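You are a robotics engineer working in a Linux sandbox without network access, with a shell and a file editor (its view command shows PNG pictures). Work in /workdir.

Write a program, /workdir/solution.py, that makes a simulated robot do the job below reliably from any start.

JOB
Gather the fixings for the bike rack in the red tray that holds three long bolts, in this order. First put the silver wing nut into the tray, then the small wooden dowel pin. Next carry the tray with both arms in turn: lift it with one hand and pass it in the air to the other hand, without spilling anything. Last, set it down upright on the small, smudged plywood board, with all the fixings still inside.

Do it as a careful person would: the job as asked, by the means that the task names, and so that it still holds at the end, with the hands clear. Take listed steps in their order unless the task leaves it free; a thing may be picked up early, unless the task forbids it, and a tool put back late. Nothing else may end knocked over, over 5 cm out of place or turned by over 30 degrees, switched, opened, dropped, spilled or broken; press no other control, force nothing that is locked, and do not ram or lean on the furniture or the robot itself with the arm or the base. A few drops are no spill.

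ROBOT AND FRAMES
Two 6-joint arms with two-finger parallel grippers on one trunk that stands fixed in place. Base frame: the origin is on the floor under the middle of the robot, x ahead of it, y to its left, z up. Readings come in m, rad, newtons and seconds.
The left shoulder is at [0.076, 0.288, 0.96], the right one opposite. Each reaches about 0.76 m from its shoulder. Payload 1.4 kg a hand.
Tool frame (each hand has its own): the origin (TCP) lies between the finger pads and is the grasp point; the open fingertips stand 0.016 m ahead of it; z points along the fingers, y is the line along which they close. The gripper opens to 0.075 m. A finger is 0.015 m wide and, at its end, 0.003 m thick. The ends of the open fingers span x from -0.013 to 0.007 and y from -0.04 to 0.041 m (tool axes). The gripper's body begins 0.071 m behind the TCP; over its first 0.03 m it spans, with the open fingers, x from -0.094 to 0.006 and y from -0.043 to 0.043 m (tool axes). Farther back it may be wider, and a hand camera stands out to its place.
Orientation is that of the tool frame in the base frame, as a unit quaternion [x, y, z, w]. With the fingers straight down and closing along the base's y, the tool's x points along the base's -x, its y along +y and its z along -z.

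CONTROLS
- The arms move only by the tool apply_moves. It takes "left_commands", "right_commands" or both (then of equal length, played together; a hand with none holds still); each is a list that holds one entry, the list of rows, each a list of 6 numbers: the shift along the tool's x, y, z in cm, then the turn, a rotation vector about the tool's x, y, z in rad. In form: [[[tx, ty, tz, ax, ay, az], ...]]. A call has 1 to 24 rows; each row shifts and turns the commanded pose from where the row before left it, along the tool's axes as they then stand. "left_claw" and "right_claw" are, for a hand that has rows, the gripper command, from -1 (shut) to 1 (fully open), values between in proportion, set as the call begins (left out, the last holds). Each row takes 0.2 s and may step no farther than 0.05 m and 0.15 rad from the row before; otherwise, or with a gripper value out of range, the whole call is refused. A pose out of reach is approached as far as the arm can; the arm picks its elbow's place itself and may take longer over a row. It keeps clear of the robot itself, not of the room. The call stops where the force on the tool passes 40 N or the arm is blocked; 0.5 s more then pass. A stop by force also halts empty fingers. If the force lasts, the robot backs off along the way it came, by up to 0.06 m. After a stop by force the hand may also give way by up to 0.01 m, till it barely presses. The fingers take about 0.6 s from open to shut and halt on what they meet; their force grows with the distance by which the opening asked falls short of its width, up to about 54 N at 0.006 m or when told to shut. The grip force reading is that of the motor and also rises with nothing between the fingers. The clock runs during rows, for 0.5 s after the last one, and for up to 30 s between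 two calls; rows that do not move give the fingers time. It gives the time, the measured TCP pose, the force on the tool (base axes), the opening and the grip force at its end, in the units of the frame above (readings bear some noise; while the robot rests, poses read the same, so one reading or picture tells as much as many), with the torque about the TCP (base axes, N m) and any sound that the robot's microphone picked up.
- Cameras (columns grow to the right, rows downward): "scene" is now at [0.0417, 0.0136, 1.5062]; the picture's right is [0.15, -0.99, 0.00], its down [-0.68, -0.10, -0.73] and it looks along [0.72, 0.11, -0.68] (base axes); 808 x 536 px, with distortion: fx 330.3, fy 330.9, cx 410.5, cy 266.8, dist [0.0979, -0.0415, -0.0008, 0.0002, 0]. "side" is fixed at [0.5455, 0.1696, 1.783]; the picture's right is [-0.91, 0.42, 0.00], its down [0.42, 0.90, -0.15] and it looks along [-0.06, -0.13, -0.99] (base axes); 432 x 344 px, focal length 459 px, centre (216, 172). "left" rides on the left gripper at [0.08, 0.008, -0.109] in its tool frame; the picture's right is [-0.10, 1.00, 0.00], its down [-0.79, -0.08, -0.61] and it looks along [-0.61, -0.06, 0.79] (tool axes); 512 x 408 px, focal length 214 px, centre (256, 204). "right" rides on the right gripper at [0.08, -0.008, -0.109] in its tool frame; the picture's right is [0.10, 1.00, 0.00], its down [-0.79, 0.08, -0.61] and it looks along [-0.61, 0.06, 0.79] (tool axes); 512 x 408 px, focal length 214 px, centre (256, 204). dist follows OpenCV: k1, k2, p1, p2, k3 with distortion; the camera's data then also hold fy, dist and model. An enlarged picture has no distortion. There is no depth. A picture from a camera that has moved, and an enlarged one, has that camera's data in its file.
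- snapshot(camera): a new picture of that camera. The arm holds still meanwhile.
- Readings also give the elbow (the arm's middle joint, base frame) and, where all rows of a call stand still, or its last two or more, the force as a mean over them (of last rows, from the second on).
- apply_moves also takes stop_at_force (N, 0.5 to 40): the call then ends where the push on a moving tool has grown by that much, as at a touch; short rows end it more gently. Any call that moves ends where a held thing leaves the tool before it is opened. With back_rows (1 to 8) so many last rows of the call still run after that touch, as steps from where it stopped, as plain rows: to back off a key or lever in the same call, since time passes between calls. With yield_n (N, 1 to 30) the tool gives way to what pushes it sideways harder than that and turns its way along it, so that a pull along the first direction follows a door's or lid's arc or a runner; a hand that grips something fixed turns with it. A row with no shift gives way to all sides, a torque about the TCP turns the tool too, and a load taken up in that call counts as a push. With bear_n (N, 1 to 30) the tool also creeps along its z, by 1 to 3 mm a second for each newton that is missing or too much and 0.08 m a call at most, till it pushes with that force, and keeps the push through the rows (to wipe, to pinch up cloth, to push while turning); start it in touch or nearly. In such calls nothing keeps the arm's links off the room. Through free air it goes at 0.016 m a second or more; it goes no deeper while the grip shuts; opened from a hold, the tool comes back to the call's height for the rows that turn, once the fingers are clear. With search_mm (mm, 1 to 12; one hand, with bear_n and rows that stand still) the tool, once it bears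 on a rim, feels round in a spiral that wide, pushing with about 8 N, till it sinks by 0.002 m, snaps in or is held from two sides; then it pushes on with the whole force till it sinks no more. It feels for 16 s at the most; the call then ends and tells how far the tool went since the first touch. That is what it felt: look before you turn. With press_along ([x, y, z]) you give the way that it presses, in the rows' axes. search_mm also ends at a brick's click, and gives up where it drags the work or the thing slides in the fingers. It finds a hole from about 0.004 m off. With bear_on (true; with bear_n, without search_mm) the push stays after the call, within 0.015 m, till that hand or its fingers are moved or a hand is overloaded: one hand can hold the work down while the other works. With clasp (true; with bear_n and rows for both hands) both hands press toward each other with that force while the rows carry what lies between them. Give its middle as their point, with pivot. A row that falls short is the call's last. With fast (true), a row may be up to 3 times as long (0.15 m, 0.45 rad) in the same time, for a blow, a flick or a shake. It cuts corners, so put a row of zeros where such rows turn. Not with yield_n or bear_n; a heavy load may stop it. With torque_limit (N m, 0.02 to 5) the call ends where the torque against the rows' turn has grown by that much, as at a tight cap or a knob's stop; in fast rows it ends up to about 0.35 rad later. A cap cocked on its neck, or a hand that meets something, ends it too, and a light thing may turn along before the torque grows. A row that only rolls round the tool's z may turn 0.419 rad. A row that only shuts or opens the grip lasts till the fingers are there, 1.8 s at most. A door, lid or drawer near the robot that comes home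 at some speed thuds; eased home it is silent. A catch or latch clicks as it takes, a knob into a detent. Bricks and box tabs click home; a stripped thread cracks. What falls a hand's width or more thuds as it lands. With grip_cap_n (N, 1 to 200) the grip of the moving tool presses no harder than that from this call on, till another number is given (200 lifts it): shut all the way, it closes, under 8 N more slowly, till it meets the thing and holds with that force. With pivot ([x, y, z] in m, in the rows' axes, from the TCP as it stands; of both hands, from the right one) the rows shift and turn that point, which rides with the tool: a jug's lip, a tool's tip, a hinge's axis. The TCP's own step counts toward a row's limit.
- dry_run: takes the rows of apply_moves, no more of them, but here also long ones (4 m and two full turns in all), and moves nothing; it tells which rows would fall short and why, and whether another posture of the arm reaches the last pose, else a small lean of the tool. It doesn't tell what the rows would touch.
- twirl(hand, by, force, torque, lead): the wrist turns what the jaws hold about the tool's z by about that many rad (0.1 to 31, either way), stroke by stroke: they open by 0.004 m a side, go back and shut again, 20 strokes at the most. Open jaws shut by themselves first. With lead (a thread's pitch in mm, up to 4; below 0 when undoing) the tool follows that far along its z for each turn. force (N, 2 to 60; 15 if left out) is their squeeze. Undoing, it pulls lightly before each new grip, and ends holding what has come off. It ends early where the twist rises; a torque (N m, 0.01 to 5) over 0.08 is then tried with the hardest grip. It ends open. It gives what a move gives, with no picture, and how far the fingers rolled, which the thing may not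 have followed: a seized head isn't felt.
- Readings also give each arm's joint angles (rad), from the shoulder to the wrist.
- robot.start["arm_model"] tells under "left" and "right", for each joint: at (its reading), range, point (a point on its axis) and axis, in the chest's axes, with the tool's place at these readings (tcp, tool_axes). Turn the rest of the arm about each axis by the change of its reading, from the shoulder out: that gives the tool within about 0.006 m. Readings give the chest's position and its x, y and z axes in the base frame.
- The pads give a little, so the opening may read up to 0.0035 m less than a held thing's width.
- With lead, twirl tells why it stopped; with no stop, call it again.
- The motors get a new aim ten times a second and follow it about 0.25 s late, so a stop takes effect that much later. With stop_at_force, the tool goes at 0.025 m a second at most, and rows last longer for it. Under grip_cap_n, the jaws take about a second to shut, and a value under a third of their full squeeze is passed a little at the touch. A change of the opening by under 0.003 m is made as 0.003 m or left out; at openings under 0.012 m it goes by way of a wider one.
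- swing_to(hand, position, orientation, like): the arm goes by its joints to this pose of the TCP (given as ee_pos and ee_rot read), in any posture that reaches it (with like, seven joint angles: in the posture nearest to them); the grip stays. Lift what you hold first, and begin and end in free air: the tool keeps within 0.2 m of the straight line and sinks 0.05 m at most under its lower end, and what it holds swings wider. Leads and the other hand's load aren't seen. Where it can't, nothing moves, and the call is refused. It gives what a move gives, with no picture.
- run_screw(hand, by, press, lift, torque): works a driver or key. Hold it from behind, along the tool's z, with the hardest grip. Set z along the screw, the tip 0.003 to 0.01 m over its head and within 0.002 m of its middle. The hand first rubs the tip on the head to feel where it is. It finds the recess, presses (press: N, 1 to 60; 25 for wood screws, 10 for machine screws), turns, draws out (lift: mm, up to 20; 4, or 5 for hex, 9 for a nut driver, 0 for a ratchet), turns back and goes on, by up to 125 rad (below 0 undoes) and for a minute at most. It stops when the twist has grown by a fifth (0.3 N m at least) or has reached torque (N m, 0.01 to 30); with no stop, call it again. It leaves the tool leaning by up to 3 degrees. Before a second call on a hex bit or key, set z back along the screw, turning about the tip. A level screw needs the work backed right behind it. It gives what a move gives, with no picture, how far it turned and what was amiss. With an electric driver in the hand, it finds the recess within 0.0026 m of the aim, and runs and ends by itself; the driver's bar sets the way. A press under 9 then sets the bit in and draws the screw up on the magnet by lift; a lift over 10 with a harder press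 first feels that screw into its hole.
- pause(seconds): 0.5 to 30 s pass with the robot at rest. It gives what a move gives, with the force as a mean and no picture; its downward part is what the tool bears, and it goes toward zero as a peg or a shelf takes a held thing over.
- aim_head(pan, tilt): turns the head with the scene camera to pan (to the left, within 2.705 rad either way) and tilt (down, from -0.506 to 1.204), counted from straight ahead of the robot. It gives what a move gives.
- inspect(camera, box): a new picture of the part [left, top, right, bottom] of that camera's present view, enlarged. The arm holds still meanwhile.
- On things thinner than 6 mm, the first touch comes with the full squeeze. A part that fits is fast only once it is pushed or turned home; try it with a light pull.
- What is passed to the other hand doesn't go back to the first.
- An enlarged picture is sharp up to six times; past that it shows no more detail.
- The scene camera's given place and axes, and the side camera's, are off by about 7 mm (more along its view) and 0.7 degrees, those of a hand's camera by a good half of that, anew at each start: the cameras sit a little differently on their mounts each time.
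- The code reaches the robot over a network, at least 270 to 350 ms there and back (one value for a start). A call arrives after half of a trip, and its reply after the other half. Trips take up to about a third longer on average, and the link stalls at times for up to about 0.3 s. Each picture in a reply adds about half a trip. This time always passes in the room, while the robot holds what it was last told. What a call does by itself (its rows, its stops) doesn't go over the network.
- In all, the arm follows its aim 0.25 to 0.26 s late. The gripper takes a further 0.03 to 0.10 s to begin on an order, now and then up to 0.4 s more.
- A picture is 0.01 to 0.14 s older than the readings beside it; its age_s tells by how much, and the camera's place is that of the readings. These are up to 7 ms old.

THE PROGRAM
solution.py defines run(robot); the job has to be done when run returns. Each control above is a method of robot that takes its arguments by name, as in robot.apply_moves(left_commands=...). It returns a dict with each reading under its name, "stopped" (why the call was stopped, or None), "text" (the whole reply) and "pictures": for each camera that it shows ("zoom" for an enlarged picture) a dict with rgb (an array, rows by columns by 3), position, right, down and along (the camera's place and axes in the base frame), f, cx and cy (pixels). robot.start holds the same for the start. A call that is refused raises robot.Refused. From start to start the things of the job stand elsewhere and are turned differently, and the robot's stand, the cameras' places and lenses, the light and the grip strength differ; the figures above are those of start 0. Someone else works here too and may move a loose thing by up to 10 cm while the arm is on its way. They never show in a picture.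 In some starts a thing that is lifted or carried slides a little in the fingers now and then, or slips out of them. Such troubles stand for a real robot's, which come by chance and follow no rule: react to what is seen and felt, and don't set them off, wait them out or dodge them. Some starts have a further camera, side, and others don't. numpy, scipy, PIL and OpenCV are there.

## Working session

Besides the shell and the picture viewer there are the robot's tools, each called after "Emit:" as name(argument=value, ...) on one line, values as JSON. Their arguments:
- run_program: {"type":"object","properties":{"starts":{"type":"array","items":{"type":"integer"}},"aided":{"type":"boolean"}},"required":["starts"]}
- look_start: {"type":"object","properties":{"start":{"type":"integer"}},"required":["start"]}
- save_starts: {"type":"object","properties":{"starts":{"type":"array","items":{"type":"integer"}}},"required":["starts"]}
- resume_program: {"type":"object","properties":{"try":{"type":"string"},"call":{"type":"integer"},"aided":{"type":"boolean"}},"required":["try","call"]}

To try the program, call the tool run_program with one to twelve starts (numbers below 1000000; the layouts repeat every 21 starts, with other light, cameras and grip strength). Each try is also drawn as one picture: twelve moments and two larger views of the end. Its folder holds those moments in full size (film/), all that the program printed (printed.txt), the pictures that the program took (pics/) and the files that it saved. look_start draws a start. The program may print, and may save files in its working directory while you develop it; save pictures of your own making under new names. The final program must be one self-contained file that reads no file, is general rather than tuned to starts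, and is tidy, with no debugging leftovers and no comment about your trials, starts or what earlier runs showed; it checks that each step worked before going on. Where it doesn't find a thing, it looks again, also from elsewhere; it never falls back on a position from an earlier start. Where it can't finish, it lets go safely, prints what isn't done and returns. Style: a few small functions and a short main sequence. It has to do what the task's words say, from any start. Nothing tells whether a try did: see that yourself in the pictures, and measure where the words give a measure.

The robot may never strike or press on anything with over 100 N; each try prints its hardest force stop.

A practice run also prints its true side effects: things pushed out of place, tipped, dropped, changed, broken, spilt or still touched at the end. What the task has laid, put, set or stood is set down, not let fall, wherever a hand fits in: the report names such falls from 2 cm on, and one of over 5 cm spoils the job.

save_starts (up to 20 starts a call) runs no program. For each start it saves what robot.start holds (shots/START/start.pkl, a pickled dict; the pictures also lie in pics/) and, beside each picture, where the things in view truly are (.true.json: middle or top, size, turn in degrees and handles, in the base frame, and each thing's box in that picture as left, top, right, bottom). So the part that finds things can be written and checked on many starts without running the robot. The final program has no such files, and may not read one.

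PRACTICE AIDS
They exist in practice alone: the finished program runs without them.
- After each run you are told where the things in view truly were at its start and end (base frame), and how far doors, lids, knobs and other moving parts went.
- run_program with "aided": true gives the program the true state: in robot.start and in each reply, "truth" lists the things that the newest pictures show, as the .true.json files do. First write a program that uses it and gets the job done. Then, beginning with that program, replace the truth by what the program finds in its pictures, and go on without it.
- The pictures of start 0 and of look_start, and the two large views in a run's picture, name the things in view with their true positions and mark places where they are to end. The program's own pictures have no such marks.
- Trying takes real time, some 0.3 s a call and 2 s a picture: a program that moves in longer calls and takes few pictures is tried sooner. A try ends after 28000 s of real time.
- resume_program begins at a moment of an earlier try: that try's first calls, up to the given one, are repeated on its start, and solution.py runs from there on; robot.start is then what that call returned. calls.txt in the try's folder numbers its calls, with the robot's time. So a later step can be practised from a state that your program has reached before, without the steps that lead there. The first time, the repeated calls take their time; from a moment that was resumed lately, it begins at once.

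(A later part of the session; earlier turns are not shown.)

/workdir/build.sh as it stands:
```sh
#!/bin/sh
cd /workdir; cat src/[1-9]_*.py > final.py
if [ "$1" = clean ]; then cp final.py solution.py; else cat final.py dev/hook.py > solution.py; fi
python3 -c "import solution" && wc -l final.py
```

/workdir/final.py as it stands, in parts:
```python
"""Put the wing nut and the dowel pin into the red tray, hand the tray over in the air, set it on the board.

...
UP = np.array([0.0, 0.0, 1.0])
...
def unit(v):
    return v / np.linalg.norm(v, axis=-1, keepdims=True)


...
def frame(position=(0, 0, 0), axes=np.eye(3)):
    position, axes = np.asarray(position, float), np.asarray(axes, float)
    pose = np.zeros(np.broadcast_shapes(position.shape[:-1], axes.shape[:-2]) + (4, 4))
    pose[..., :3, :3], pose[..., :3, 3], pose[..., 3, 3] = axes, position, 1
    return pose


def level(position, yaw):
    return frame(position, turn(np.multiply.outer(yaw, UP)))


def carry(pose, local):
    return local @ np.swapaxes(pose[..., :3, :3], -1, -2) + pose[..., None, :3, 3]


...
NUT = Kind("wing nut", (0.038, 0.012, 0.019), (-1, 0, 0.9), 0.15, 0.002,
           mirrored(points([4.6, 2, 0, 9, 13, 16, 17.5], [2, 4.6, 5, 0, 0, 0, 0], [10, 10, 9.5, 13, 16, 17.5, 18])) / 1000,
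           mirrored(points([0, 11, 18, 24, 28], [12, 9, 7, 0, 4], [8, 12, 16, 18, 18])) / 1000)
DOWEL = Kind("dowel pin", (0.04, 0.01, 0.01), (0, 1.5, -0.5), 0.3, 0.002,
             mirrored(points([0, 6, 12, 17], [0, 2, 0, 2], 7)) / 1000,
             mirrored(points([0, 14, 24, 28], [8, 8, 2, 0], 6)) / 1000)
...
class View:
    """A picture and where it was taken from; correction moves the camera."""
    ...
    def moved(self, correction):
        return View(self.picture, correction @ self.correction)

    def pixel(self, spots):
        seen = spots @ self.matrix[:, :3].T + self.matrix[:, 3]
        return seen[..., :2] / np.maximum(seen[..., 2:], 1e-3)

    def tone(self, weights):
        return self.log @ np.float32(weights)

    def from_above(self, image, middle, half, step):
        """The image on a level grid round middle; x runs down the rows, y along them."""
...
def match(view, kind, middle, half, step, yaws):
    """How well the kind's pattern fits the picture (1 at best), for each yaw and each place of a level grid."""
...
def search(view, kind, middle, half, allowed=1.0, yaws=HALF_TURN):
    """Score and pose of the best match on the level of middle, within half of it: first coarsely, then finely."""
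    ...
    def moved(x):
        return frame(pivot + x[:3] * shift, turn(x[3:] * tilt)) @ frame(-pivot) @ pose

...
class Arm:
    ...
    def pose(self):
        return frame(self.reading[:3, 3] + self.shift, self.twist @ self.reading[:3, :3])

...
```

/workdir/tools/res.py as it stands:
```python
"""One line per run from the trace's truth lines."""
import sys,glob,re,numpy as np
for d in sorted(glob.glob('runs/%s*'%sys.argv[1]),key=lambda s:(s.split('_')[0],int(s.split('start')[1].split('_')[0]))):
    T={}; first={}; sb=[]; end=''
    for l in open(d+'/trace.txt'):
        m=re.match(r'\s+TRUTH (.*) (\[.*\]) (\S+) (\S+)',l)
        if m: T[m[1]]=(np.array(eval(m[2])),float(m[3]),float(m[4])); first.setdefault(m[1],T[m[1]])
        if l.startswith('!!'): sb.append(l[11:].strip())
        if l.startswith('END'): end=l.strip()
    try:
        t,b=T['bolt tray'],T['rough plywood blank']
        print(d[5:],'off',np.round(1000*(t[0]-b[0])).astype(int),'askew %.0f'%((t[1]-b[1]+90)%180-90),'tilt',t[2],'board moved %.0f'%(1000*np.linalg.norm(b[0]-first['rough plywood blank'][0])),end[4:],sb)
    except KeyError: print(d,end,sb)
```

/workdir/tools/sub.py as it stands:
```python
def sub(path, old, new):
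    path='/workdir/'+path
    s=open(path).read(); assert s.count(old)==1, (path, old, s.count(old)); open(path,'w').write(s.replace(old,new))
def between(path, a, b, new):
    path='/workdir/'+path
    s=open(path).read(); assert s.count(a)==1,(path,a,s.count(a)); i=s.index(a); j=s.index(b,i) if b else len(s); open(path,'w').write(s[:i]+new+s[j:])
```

View /tmp/m.png

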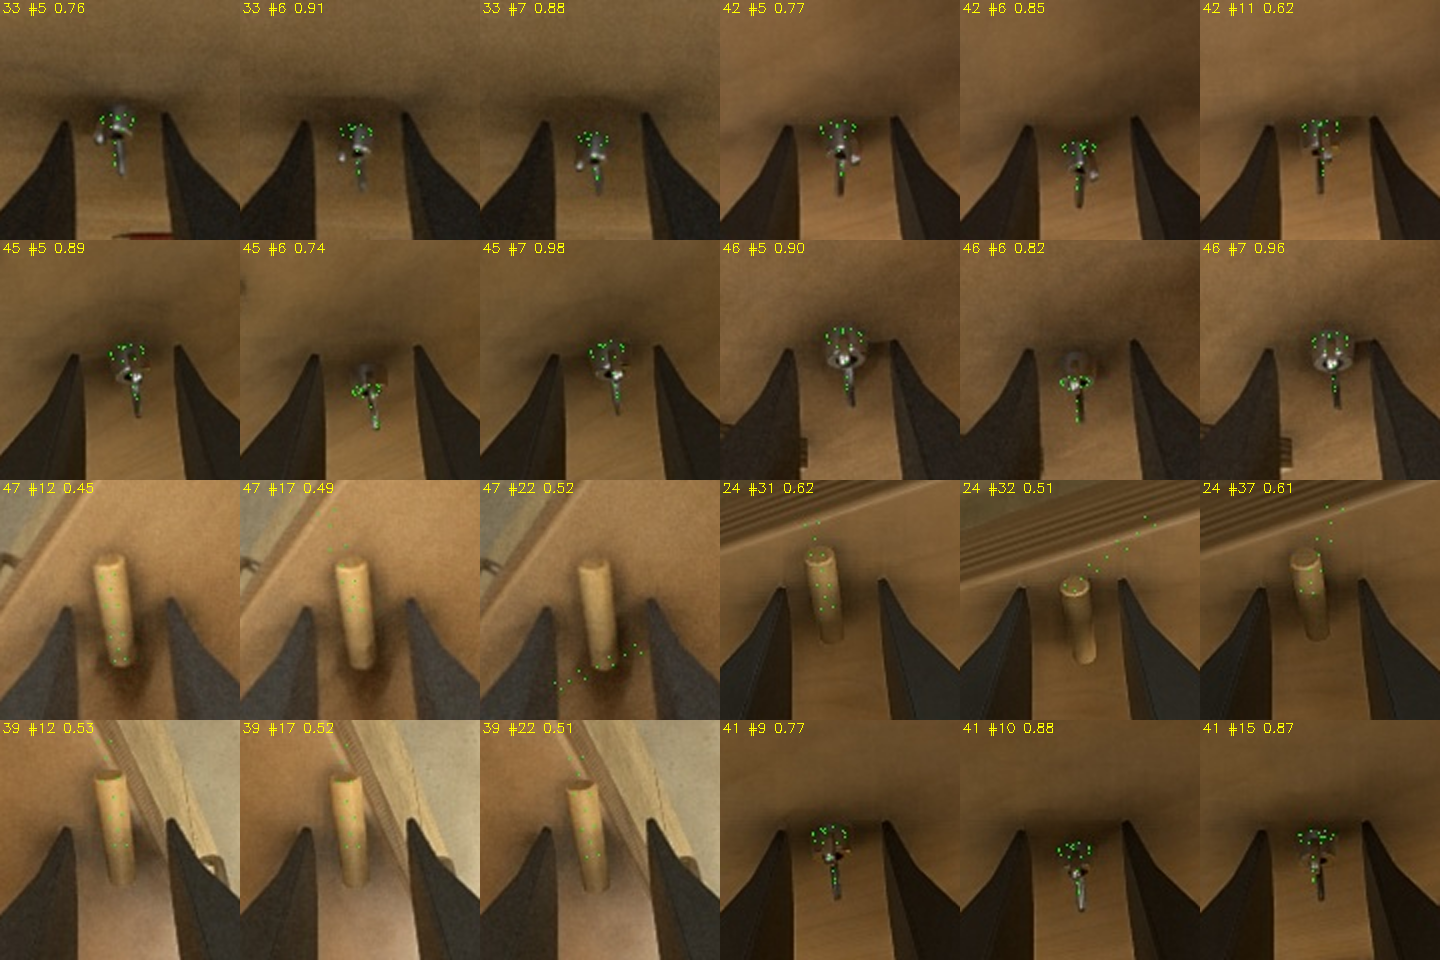

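```bash
cd /workdir; cat > tools/sights.py <<'EOF'
"""Collect the first pick attempts' sights: (run, kind, [views at 9cm, 4cm, touch], touch height)."""
import pickle,re,glob,numpy as np
out=[]
for d in sorted(glob.glob('runs/015_*')):
    S={e[1]:e for e in pickle.load(open(d+'/store.pkl','rb')) if e[0]=='search'}
    L=open(d+'/trace.txt').read().split('\n'); cur=[]; h=None; lean=None; n=0
    for i,l in enumerate(L):
        m=re.match(r'  SEARCH #(\d+)',l)
        if m:
            e=S[int(m[1])]
            if e[6]==0.045: cur=[e]; h=None
            elif e[6]==0.025 and len(cur)==1: cur.append(e)
            elif e[6]==0.02 and len(cur)==2:
                cur.append(e); out.append((d,e[4],cur,h,lean)); cur=[]
        m=re.match(r'  CREEP \w+ to -25 ends at (\S+)',l)
        if m and h is None: h=float(m[1])/1000; lean=int(re.search(r' l(-?\d+) r',L[i-1])[1])
pickle.dump(out,open('/tmp/sights.pkl','wb')); print(len(out))
EOF
python3 tools/sights.py; cat > tools/t_sight.py <<'EOF'
import sys; sys.path.insert(0,'/workdir')
import pickle, numpy as np, cv2, final as F
from final import *
D=pickle.load(open('/tmp/sights.pkl','rb')); seen={}; ims=[]
for d,name,es,h,lean in D:
    seen[d,name]=seen.get((d,name),0)+1
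    if seen[d,name]>2: continue
    kind=NUT if name=='wing nut' else DOWEL; res=[]
    for k,e in enumerate(es):
        v=View(e[2],e[3])
        if k<2: v=v.moved(frame(-h*UP))
        s,p=search(v,kind,es[2][5],0.025); res.append((s,p))
        if k==2 and kind is NUT:
            im=cv2.resize(e[2]['rgb'][120:240,196:316,::-1],None,fx=2,fy=2,interpolation=cv2.INTER_CUBIC)
            for q in v.pixel(carry(p,kind.on)): cv2.circle(im,tuple(np.int32((q-[196,120])*2+.5).tolist()),0,(0,255,0),-1)
            cv2.putText(im,f'{d[-2:]} l{lean} {s:.2f}',(2,12),0,.45,(0,255,255)); ims.append(im)
    a=unit((es[2][5]-v.pose[:3,3])*[1,1,0]); b=np.cross(UP,a)
    print(d[-2:],name[:4],'lean %2d h %4.1f'%(lean,1000*h),' | '.join('%.2f %5.1f %5.1f'%(s,1000*(p[:3,3]-es[2][5])@a,1000*(p[:3,3]-es[2][5])@b) for s,p in res))
ims+= [ims[0]*0]*(-len(ims)%6)
cv2.imwrite('/tmp/m.png',np.vstack([np.hstack(ims[i:i+6]) for i in range(0,len(ims),6)]))
EOF
cd tools; python3 - <<'EOF'
from sub import *
between('src/2_vision.py','    for pose in level(middle, yaws):\n','        ground = np.sort','''    for pose in level(middle, yaws):
        gaps, ray = kind.off[:, None] - kind.on, unit(middle - view.pose[:3, 3]) @ pose[:3, :3]
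        free = np.linalg.norm(np.cross(gaps, ray), axis=-1).min(1) > np.linalg.norm(gaps, axis=-1).min(1) / 2
        on, off = (np.array([view.from_above(image, spot, half, step) for spot in carry(pose, spots)])
                   for spots in (kind.on, kind.off[free]))
''')
EOF
cd ..; ./build.sh; python3 tools/t_sight.py
```

```text
50
870 final.py
24 wing lean 30 h  3.6 0.98   2.1  -1.9 | 0.99  -4.1  -0.3 | 0.74  17.3  22.5
24 wing lean 44 h  4.9 0.98   1.8  -1.8 | 0.91  -7.6  -0.6 | 0.89 -23.3  -1.3
24 dowe lean 13 h  0.3 1.00  -0.6  -1.9 | 0.97  -0.2  -0.0 | 0.62 -15.6  -3.0
24 dowe lean 17 h  0.7 0.99   0.7  -0.6 | 0.97  -0.6  -0.0 | 0.68 -22.1  -4.1
33 wing lean 31 h  4.5 0.92  -0.8   1.5 | 0.95  -5.9   0.3 | 0.98  -6.2  -1.0
33 wing lean 30 h  4.3 0.91  -1.9  -0.9 | 0.96  -6.3   0.1 | 0.76 -16.1  -0.9
38 wing lean 13 h -1.1 1.00   2.7  -1.4 | 0.99   0.8   0.0 | 0.95  -0.2   0.0
38 dowe lean  4 h -2.1 1.00   0.6   0.1 | 0.99   0.9   0.0 | 0.70   0.5  -2.5
39 wing lean 22 h  3.5 1.00  -1.1  -1.5 | 0.99  -3.2  -0.0 | 1.00  -5.9   1.2
39 dowe lean  0 h  3.7 0.98  -4.6   2.2 | 0.99  -2.3  -0.0 | 0.53 -19.1  -3.2
39 dowe lean  0 h  2.9 0.98  -3.3   1.8 | 1.00  -1.8   0.0 | 0.52 -16.3  -3.0
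41 wing lean 31 h -0.0 0.94   6.9  -1.5 | 1.00  -0.2   0.1 | 0.77 -10.5  -1.9
41 wing lean 34 h -0.5 0.97   9.3   0.2 | 0.99   0.8   0.0 | 0.91 -12.8   0.1
42 wing lean 30 h  0.3 0.95   4.2  -4.6 | 0.98  -0.4  -0.0 | 0.95   3.7  -0.3
42 wing lean 30 h -0.3 0.88   3.4  -3.0 | 0.98   0.5  -0.1 | 0.60  -7.1  -0.3
43 wing lean 44 h  8.0 0.81  -3.1   1.7 | 0.98  -6.8   0.9 | 1.00 -26.5  -5.3
43 wing lean 43 h  9.1 0.78  -2.7  -5.1 | 0.95  -9.2  -2.4 | 0.90  10.9  15.3
45 wing lean 30 h  2.2 0.97   4.3  -2.8 | 1.00  -2.9  -0.2 | 0.96   1.0  -0.4
45 wing lean 34 h  2.2 0.96   6.8  -1.9 | 0.91  -2.8   0.0 | 1.00 -14.5  -1.5
46 wing lean 31 h  5.4 1.00  -1.5   0.1 | 1.00  -5.8  -0.1 | 0.88 -11.0   1.0
46 wing lean 30 h  5.7 1.00  -3.1  -1.0 | 0.99  -7.5  -0.3 | 0.95 -12.8   1.3
47 wing lean  0 h -0.4 1.00   2.1  -0.7 | 1.00   0.2  -0.0 | 1.00  -0.2   0.2
47 dowe lean  0 h  2.1 0.97  -2.8  -0.3 | 0.96  -1.3  -0.1 | 0.45   0.8  -1.1
47 dowe lean  0 h  1.1 0.98  -1.2   0.3 | 0.96  -0.6  -0.0 | 0.49 -20.7  -4.4
```

View /tmp/m.png

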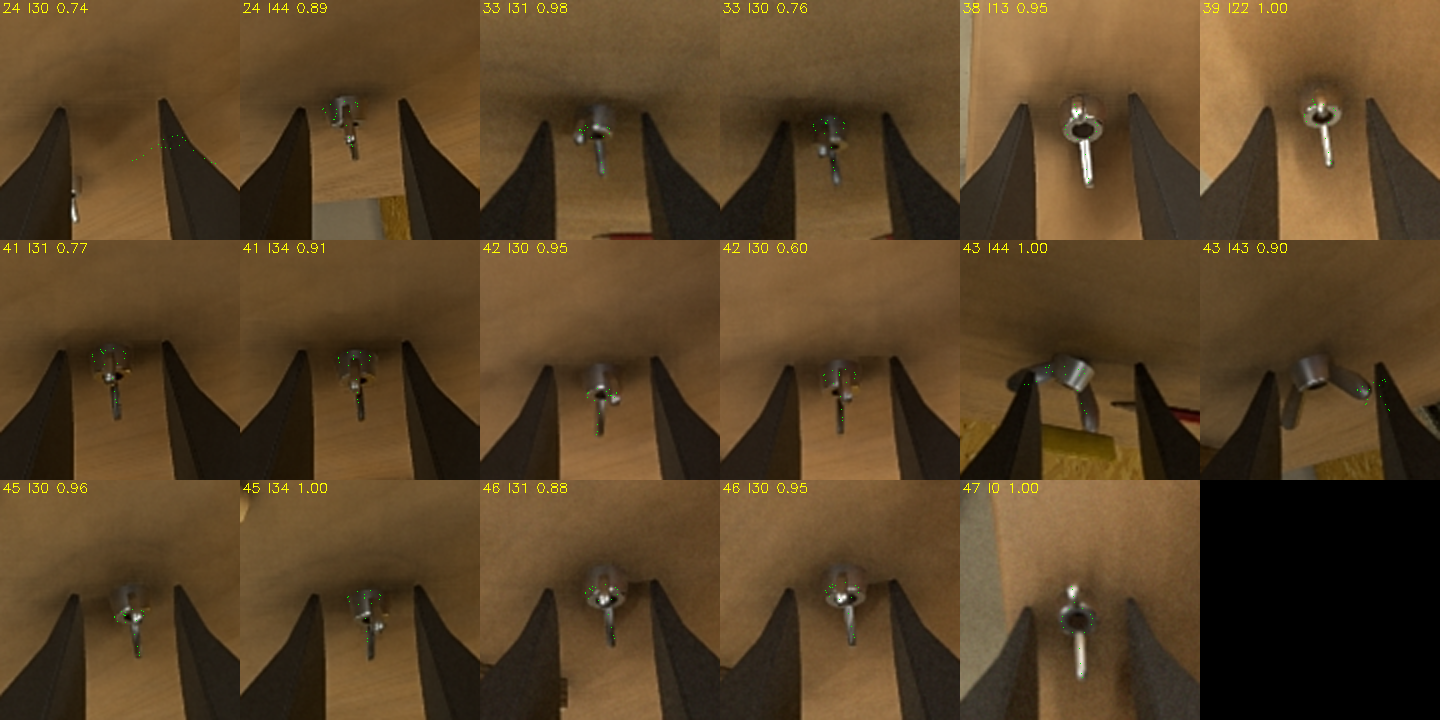

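```bash
cd /workdir; grep -h -B1 "missed" runs/015_*/trace.txt | grep GRIP | awk '{print $6}' | sort | uniq -c; grep "TRUTH wing\|SEARCH.*wing nut 0.[7-9]\|SEARCH.*wing nut 1\|PLAN plan_pick\|SETBACK\|GRIP left 0.0 " runs/015_start43/trace.txt | head -24 | cut -c1-120; python3 tools/res.py 014_ | cut -c1-110
```

```text
      5 0.0
      1 0.0015
      1 0.0016
      4 0.0017
      2 0.0018
     15 0.002
      TRUTH wing nut [0.535, -0.02, 0.772] 59.0 0
  SEARCH  wing nut 0.93 [532.5, -32.2, 762.0] yaw 58
  PLAN plan_pick left 2.8 [0.53, -0.03, 0.778] y68 l-0 r-14
  PLAN plan_pick right 1.3 [0.53, -0.036, 0.778] y58 l26 r0
  PLAN plan_pick left 2.9 [0.53, -0.031, 0.779] y58 l9 r-14
  SEARCH #3 wing nut 0.99 [530.7, -31.4, 762.0] yaw 59
  PLAN plan_pick left 2.4 [0.528, -0.03, 0.779] y59 l4 r-14
      TRUTH wing nut [0.535, -0.02, 0.771] 59.0 0
      TRUTH wing nut [0.635, -0.019, 0.772] 68.0 0
!! SETBACK the wing nut is no longer where it was
  SEARCH  wing nut 0.78 [627.5, -29.3, 762.0] yaw 40
  PLAN plan_pick left 7.9 [0.619, -0.029, 0.779] y20 l43 r-18
  PLAN plan_pick right 2.6 [0.622, -0.034, 0.777] y40 l43 r0
  PLAN plan_pick left 6.7 [0.62, -0.03, 0.778] y20 l43 r-14
  SEARCH #7 wing nut 0.85 [626.1, -24.8, 762.0] yaw 30
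  PLAN plan_pick left 5.0 [0.618, -0.025, 0.778] y20 l43 r-14
  SEARCH #8 wing nut 0.85 [619.5, -28.4, 762.0] yaw 28
      TRUTH wing nut [0.637, -0.021, 0.772] 73.0 4
      TRUTH wing nut [0.637, -0.021, 0.772] 73.0 7
      TRUTH wing nut [0.638, -0.022, 0.773] 77.0 14
      TRUTH wing nut [0.639, -0.023, 0.773] 77.0 16
  SEARCH #9 wing nut 0.77 [598.1, -39.9, 762.0] yaw 49
      TRUTH wing nut [0.638, -0.02, 0.772] 81.0 0
  SEARCH #10 wing nut 0.71 [592.8, -39.0, 762.0] yaw 54
014_start23 off [ 2 -4 29] askew 20 tilt 0.0 board moved 0 calls 197 cpu 15 []
014_start24 off [-9  9 29] askew 1 tilt 0.0 board moved 0 calls 389 cpu 32 ["the tray isn't on the middle of t
014_start26 off [ 2 -1 29] askew -1 tilt 0.0 board moved 0 calls 170 cpu 16 []
014_start32 off [ 8 -1 29] askew -1 tilt 0.0 board moved 0 calls 172 cpu 16 []
014_start33 off [ 2  1 29] askew 0 tilt 0.0 board moved 0 calls 242 cpu 22 ['the left hand missed the wing nut
014_start34 off [ 4  3 29] askew 0 tilt 0.0 board moved 0 calls 196 cpu 17 []
014_start35 off [-1  4 29] askew 9 tilt 0.0 board moved 0 calls 208 cpu 20 ['the dowel pin is no longer where 
014_start36 off [ 4  0 29] askew 0 tilt 0.0 board moved 0 calls 172 cpu 17 []
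014_start37 off [-1 -4 29] askew -2 tilt 0.0 board moved 0 calls 195 cpu 21 ['the dowel pin is no longer where
014_start38 off [10  0 29] askew 1 tilt 0.0 board moved 0 calls 277 cpu 23 ["the tray isn't on the middle of t
014_start39 off [ 51 483  11] askew -29 tilt 0.0 board moved 0 calls 201 cpu 34 ['the dowel pin is no longer w
014_start40 off [-1  3 29] askew -1 tilt 0.0 board moved 0 calls 201 cpu 17 []
```

```bash
cd /workdir; python3 - <<'EOF'
import pickle,cv2,numpy as np,glob,sys
sys.path.insert(0,'.')
from final import *
S={e[1]:e for e in pickle.load(open('runs/015_start43/store.pkl','rb')) if e[0]=='search'}
ims=[]
for n in (3,7,8):
    e=S[n]; v=View(e[2],e[3]); s,p=search(v,NUT,e[5],e[6]); c=v.pixel(p[:3,3]+0.01*UP).astype(int)
    for im in (e[2]['rgb'][...,::-1], cv2.cvtColor(np.uint8(np.clip((v.tone(NUT.tone)-np.median(v.tone(NUT.tone)[c[1]-30:c[1]+30,c[0]-30:c[0]+30]))/0.15*100+60,0,255)),cv2.COLOR_GRAY2BGR)):
        im=cv2.resize(im[c[1]-30:c[1]+30,c[0]-30:c[0]+30],None,fx=4,fy=4,interpolation=cv2.INTER_CUBIC)
        for q in v.pixel(carry(p,NUT.on)): cv2.circle(im,tuple(np.int32((q-c+30)*4+1.5).tolist()),1,(0,255,0),-1)
        for q in v.pixel(carry(p,NUT.off)): cv2.circle(im,tuple(np.int32((q-c+30)*4+1.5).tolist()),1,(0,0,255),-1)
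        ims.append(im)
cv2.imwrite('/tmp/m.png',np.hstack(ims))
EOF
ls runs/015_start43/pics | head -40 | tr '\n' ' '
```

```text
000_left.json 000_left.png 000_right.json 000_right.png 000_scene.json 000_scene.png 000_side.json 000_side.png 003_zoom.json 003_zoom.png 007_zoom.json 007_zoom.png 009_zoom.json 009_zoom.png 012_scene.json 012_scene.png 013_zoom.json 013_zoom.png 014_zoom.json 014_zoom.png 015_zoom.json 015_zoom.png 016_zoom.json 016_zoom.png 017_zoom.json 017_zoom.png 019_zoom.json 019_zoom.png 022_left.json 022_left.png 028_left.json 028_left.png 033_left.json 033_left.png 049_zoom.json 049_zoom.png 050_zoom.json 050_zoom.png 051_zoom.json 051_zoom.png 
```

View /tmp/m.png

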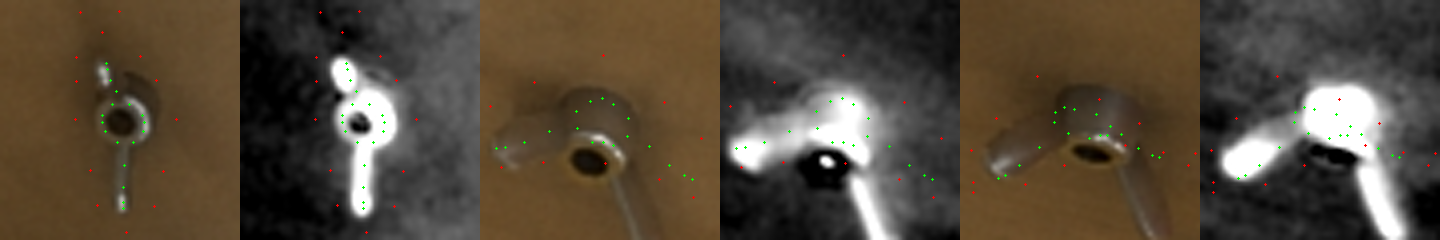

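```bash
cd /workdir; cat > tools/allsights.py <<'EOF'
import pickle,glob
out=[]
for d in sorted(glob.glob('runs/01[2-9]_*')+glob.glob('runs/02*_*')):
    try: S=pickle.load(open(d+'/store.pkl','rb'))
    except Exception: continue
    out+=[(d,)+e for e in S if e[0]=='search']
pickle.dump(out,open('/tmp/all.pkl','wb')); print(len(out))
EOF
python3 tools/allsights.py; python3 - <<'EOF'
import pickle,cv2,numpy as np,sys
sys.path.insert(0,'.')
from final import *
A=[e for e in pickle.load(open('/tmp/all.pkl','rb')) if e[5]=='wing nut' and '015_start43' in e[0] and e[7]==0.02]
ims=[]
for e in A[:6]:
    im=e[3]['rgb'][150:225,215:305,::-1].astype(np.float32); im=np.uint8(np.clip(im*2.2,0,255))
    ims.append(cv2.resize(im,None,fx=5,fy=5,interpolation=cv2.INTER_CUBIC))
ims+=[ims[0]*0]*(-len(ims)%3)
cv2.imwrite('/tmp/m.png',np.vstack([np.hstack(ims[i:i+3]) for i in range(0,len(ims),3)]))
EOF
python3 -c "
import json,glob
for t in json.load(open(sorted(glob.glob('/workdir/shots/0/**/*scene*.true.json',recursive=True))[0])):
    if t['name'] in('wing nut','dowel pin'): print(t)" 2>&1 | cut -c1-300
```

```text
330
Traceback (most recent call last):
  File "<string>", line 4, in <module>
    if t['name'] in('wing nut','dowel pin'): print(t)
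       ~^^^^^^^^
TypeError: string indices must be integers, not 'str'
```

View /tmp/m.png

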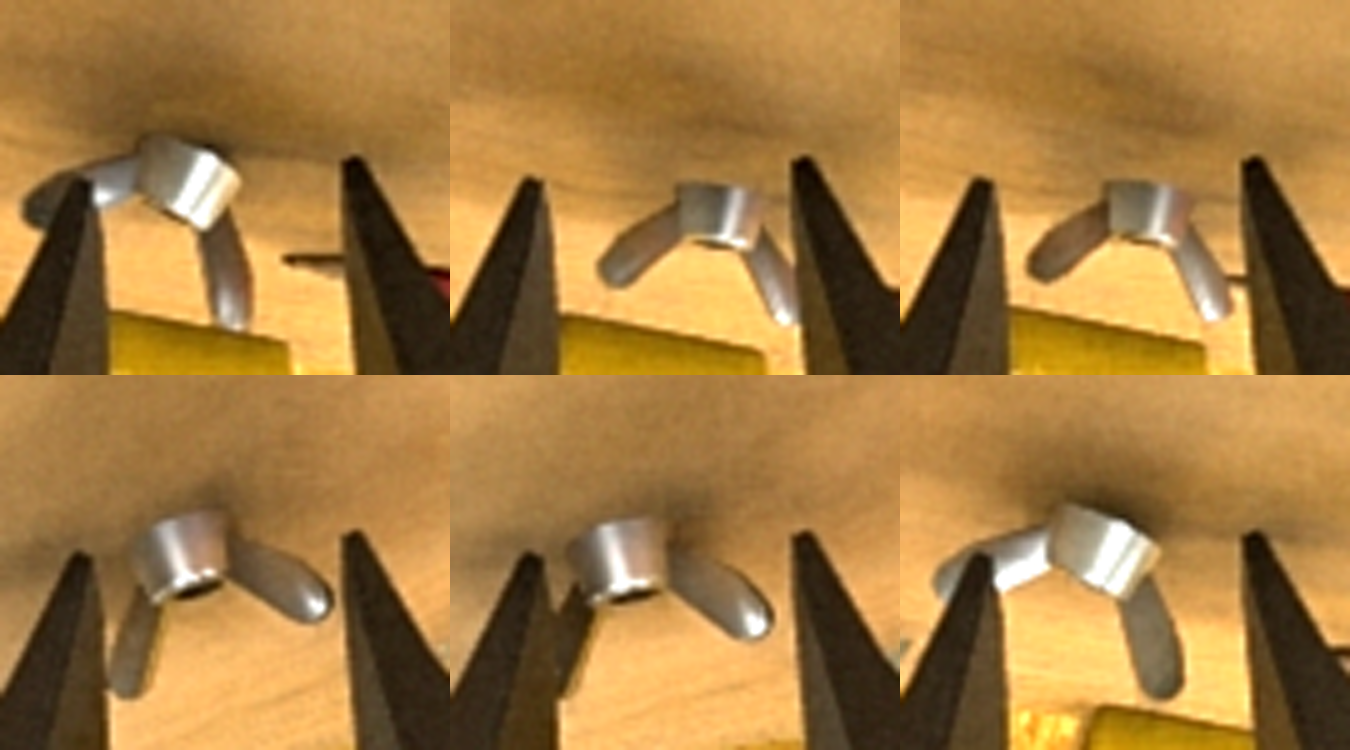

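```bash
cd /workdir && wc -l src/* && cat src/1_head.py src/2_vision.py
```

```text
  112 src/1_head.py
  139 src/2_vision.py
   61 src/3_chain.py
  132 src/4_arm.py
  113 src/5_cell.py
  102 src/6_plan.py
  211 src/7_job.py
  870 total
"""Put the wing nut and the dowel pin into the red tray, hand the tray over in the air, set it on the board.

The head camera finds things on the bench. Each hand then looks for itself, since its readings are some
millimetres and degrees off, and goes down in small steps till it arrives or feels a touch.
"""
from dataclasses import dataclass

import cv2
import numpy as np
from scipy.optimize import least_squares
from scipy.spatial.transform import Rotation

UP = np.array([0.0, 0.0, 1.0])
BENCH = 0.762                       # height of the bench top
WORK_MIDDLE, WORK_HALF = np.array([0.56, 0.0, BENCH]), np.array([0.23, 0.49])
HOVER = 0.09                        # a hand looks and travels this far over its goal
CARRY = 0.06                        # the tray travels this far over the bench
OPEN, AJAR = 0.075, 0.032           # finger openings
TOUCH = 6.0                         # upward force that is more than the joints' friction explains
TRIES = 5


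class Setback(Exception):
    """A step did not work."""


def require(condition, complaint):
    if not condition:
        raise Setback(complaint)


# ---------------------------------------------------------------- geometry

def unit(v):
    return v / np.linalg.norm(v, axis=-1, keepdims=True)


def dot(a, b):
    return np.sum(a * b, axis=-1)


def wrap(angle, period=2 * np.pi):
    return (angle + period / 2) % period - period / 2


def grid(*axes):
    """All combinations of the given values, one flat array per axis."""
    return [a.ravel() for a in np.meshgrid(*axes, indexing="ij")]


def points(x, y, z):
    return np.stack(np.broadcast_arrays(x, y, z), -1).astype(float)


def mirrored(quarter):
    """The points with their mirror images in x and y."""
    return np.unique(np.vstack([np.multiply(quarter, [x, y, 1]) for x in (1, -1) for y in (1, -1)]), axis=0)


def rectangle(length, width, z, count):
    along = (np.arange(count) + 0.5) / count / 2
    return mirrored(np.r_[points(length * along, width / 2, z), points(length / 2, width * along, z)])


def rounded(length, width, z, radius):
    arc = np.linspace(0, np.pi / 2, 4)
    return mirrored(points(length / 2 - radius * (1 - np.cos(arc)), width / 2 - radius * (1 - np.sin(arc)), z))


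def turn(vector):
    vector = np.asarray(vector, float)
    return Rotation.from_rotvec(vector.reshape(-1, 3)).as_matrix().reshape(vector.shape + (3,))


def frame(position=(0, 0, 0), axes=np.eye(3)):
    position, axes = np.asarray(position, float), np.asarray(axes, float)
    pose = np.zeros(np.broadcast_shapes(position.shape[:-1], axes.shape[:-2]) + (4, 4))
    pose[..., :3, :3], pose[..., :3, 3], pose[..., 3, 3] = axes, position, 1
    return pose


def level(position, yaw):
    return frame(position, turn(np.multiply.outer(yaw, UP)))


def carry(pose, local):
    return local @ np.swapaxes(pose[..., :3, :3], -1, -2) + pose[..., None, :3, 3]


def yaw_of(pose):
    return np.arctan2(pose[1, 0], pose[0, 0])


def tilt_of(pose):
    return np.arccos(min(pose[2, 2], 1.0))


def apart(a, b):
    """Level distance between two poses."""
    return np.linalg.norm((a - b)[:2, 3])


def hand_axes(yaw, lean=0.0, roll=0.0):
    """Fingers down with the camera behind, heading along yaw; leaned forward, then rolled about the heading."""
    yaw, lean, roll = np.broadcast_arrays(*(np.asarray(a, float)[..., None] for a in (yaw, lean, roll)))
    return turn(yaw * UP) @ turn(roll * [1, 0, 0]) @ turn(lean * [0, -1, 0]) @ np.diag([-1.0, 1.0, -1.0])


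def backed(hand, height):
    """The hand's pose drawn up by height, in the plane between its fingers."""
    way = UP - hand[..., 2:3, 1] * hand[..., :3, 1]
    return frame(height * way / way[..., 2:]) @ hand


# ---------------------------------------------------------------- seeing

@dataclass(eq=False)
class Kind:
    """How a kind of thing looks."""
    name: str
    size: tuple         # length, width, height
    tone: tuple         # weights of log R, G and B under which it stands out from what is round it
    contrast: float     # by how much it does
    step: float         # grid on which to search for it
    on: np.ndarray      # points on it
    off: np.ndarray     # points beside it


def finger_outline(margin):
    """Points round a fingertip as its own camera sees it, margin (mm) outside its edge."""
    back = np.array([2.0, 5.0, 10.0])
    return np.r_[points([-1.5, -3, -5, -8], -1.5 - margin, 0), points(margin, [-0.7, 0, 0.7], 0),
                 points(-back, 1.2 + 0.8 * back + margin * (0.8 + 0.22 * back), 0)] / 1000


TRAY = Kind("red tray", (0.166, 0.116, 0.04), (1, -1, 0), 0.5, 0.008,
            rectangle(0.145, 0.095, 0.033, 3), rectangle(0.2, 0.15, 0.025, 3))
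BOARD = Kind("plywood board", (0.14, 0.09, 0.018), (-1, 1.3, 0), 0.18, 0.005,
             np.r_[rectangle(0.136, 0.086, 0.018, 2), rectangle(0.126, 0.076, 0.018, 3)],
             np.r_[rectangle(0.144, 0.094, 0.018, 2), rectangle(0.154, 0.104, 0.018, 3)])
NUT = Kind("wing nut", (0.038, 0.012, 0.019), (-1, 0, 0.9), 0.15, 0.002,
           mirrored(points([4.6, 2, 0, 9, 13, 16, 17.5], [2, 4.6, 5, 0, 0, 0, 0], [10, 10, 9.5, 13, 16, 17.5, 18])) / 1000,
           mirrored(points([0, 11, 18, 24, 28], [12, 9, 7, 0, 4], [8, 12, 16, 18, 18])) / 1000)
DOWEL = Kind("dowel pin", (0.04, 0.01, 0.01), (0, 1.5, -0.5), 0.3, 0.002,
             mirrored(points([0, 6, 12, 17], [0, 2, 0, 2], 7)) / 1000,
             mirrored(points([0, 14, 24, 28], [8, 8, 2, 0], 6)) / 1000)
FINGER = Kind("fingertip", (0.015, 0.003, 0.016), (-1, 0, 0), 0.6, 0.0006,
              np.r_[finger_outline(-0.4), finger_outline(-1)], np.r_[finger_outline(0.4), finger_outline(1.2)])
FINGER_TIP = np.array([0.006, 0.0388, 0.0145])      # of the open hand, in the tool frame
TRAY_HULL = np.r_[rounded(0.1665, 0.1165, 0.0395, 0.011), rounded(0.1665, 0.1165, 0.0375, 0.011),
                  rounded(0.1485, 0.0985, 0.0005, 0.0075)]
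HALF_TURN = np.arange(0, np.pi, np.pi / 15)


class View:
    """A picture and where it was taken from; correction moves the camera."""

    def __init__(self, picture, correction=np.eye(4)):
        axes = Rotation.from_matrix(np.array([picture["right"], picture["down"], picture["along"]]).T)
        self.picture, self.correction = picture, correction
        self.pose = correction @ frame(picture["position"], axes.as_matrix())
        f, cx, cy = picture["f"], picture["cx"] - 0.5, picture["cy"] - 0.5
        self.matrix = np.array([[f, 0, cx], [0, f, cy], [0, 0, 1]]) @ np.linalg.inv(self.pose)[:3]
        self.log = np.log(cv2.GaussianBlur(picture["rgb"].astype(np.float32), (0, 0), 0.8) + 4)

    def moved(self, correction):
        return View(self.picture, correction @ self.correction)

    def pixel(self, spots):
        seen = spots @ self.matrix[:, :3].T + self.matrix[:, 3]
        return seen[..., :2] / np.maximum(seen[..., 2:], 1e-3)

    def tone(self, weights):
        return self.log @ np.float32(weights)

    def from_above(self, image, middle, half, step):
        """The image on a level grid round middle; x runs down the rows, y along them."""
        count = np.round(np.broadcast_to(half, 2) / step).astype(int)
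        x, y, z = middle - np.r_[count * step, 0]
        warp = self.matrix @ np.array([[0, step, x], [step, 0, y], [0, 0, z], [0, 0, 1]])
        return cv2.warpPerspective(image, warp, (2 * count[::-1] + 1).tolist(), borderMode=cv2.BORDER_REPLICATE,
                                   flags=cv2.INTER_LINEAR | cv2.WARP_INVERSE_MAP)


def match(view, kind, middle, half, step, yaws):
    """How well the kind's pattern fits the picture (1 at best), for each yaw and each place of a level grid."""
    image, scores = view.tone(kind.tone) / kind.contrast, []
    for pose in level(middle, yaws):
        gaps, ray = kind.off[:, None] - kind.on, unit(middle - view.pose[:3, 3]) @ pose[:3, :3]
        free = np.linalg.norm(np.cross(gaps, ray), axis=-1).min(1) > np.linalg.norm(gaps, axis=-1).min(1) / 2
        on, off = (np.array([view.from_above(image, spot, half, step) for spot in carry(pose, spots)])
                   for spots in (kind.on, kind.off[free]))
        ground = np.sort(off, 0)[len(off) // 2]
        stray = np.clip(np.maximum(off - ground - 0.15, (ground - off) / 3 - 0.3), 0, 1)
        scores.append(np.clip(on - ground, -1, 1).mean(0) - 1.5 * stray.mean(0))
    return np.array(scores)


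def search(view, kind, middle, half, allowed=1.0, yaws=HALF_TURN):
    """Score and pose of the best match on the level of middle, within half of it: first coarsely, then finely."""
    step = kind.step
    for softness in (1e-9, 0.02):
        scores = match(view, kind, middle, half, step, yaws) * allowed
        weights = np.exp((scores.ravel() - scores.max()) / softness)
        if softness < 1e-6:
            weights = np.arange(scores.size) == scores.argmax()
        x, y = (step * (np.arange(count) - count // 2) for count in scores.shape[1:])
        yaw, x, y = np.average(grid(yaws, x, y), 1, weights)
        middle, yaws = middle + [x, y, 0], yaw + (yaws - yaws.mean()) / 7
        half, step, allowed = 2.5 * step, step / 4, 1.0
    return scores.max(), level(middle, yaw)


def tray_mask(view):
    """1 on red, -1 off it, and not a number where the robot's dark grey hides things."""
    redness = view.tone(TRAY.tone)
    red = np.clip((redness - np.clip(np.percentile(redness, 30), 0.15, 0.5) - 0.42) / 0.3, -1, 1)
    red[(view.tone((1, 0, -1)) < 0.7) & (view.log[..., 0] < np.percentile(view.log[..., 0], 70) - 0.5)] = np.nan
    return red


def tray_outline(view, pose):
    """Points of the tray, about evenly spaced, that form its outline in this view."""
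    corners = TRAY_HULL[cv2.convexHull(np.float32(view.pixel(carry(pose, TRAY_HULL))), returnPoints=False)[:, 0]]
    return np.vstack([np.linspace(a, b, int(np.linalg.norm(b - a) / 0.004) + 1, endpoint=False)
                      for a, b in zip(corners, np.roll(corners, -1, 0))])


def fit_tray(view, pose, pivot, shift, tilt):
    """Move the tray's pose till its outline lies on the red region's edge; give the share that fits and the pose.

    The pose is thought to be off by about shift, and by about tilt round pivot.
    """
    def moved(x):
        return frame(pivot + x[:3] * shift, turn(x[3:] * tilt)) @ frame(-pivot) @ pose

    def misfit(x):
        return np.r_[dot(view.pixel(carry(moved(x), spots[seen])) - edge, outward[seen]) * 4 / reach, x / 2]

    red, x = tray_mask(view), np.zeros(6)
    millimetre = 0.001 * view.picture["f"] / np.linalg.norm((view.pose - pose)[:3, 3])
    for reach in millimetre * np.array([30, 30, 20, 14, 10, 7, 5, 4, 4]):
        spots = tray_outline(view, moved(x))
        outline = view.pixel(carry(moved(x), spots))
        outward = unit(np.roll(outline, -1, 0) - outline)[:, ::-1] * [1, -1]
        across = outline[:, None] + np.linspace(-reach, reach, 41)[:, None] * outward[:, None]
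        offset = reach * cv2.remap(red, np.float32(across), None, cv2.INTER_LINEAR, borderValue=np.nan).mean(1)
        seen = np.abs(offset) < max(0.8 * reach, 8 * millimetre)
        edge = outline[seen] + offset[seen, None] * outward[seen]
        x = least_squares(misfit, x, loss="cauchy" if reach < 12 * millimetre else "soft_l1").x
    return np.mean(np.abs(offset) < 1.5 * millimetre), moved(x)
```

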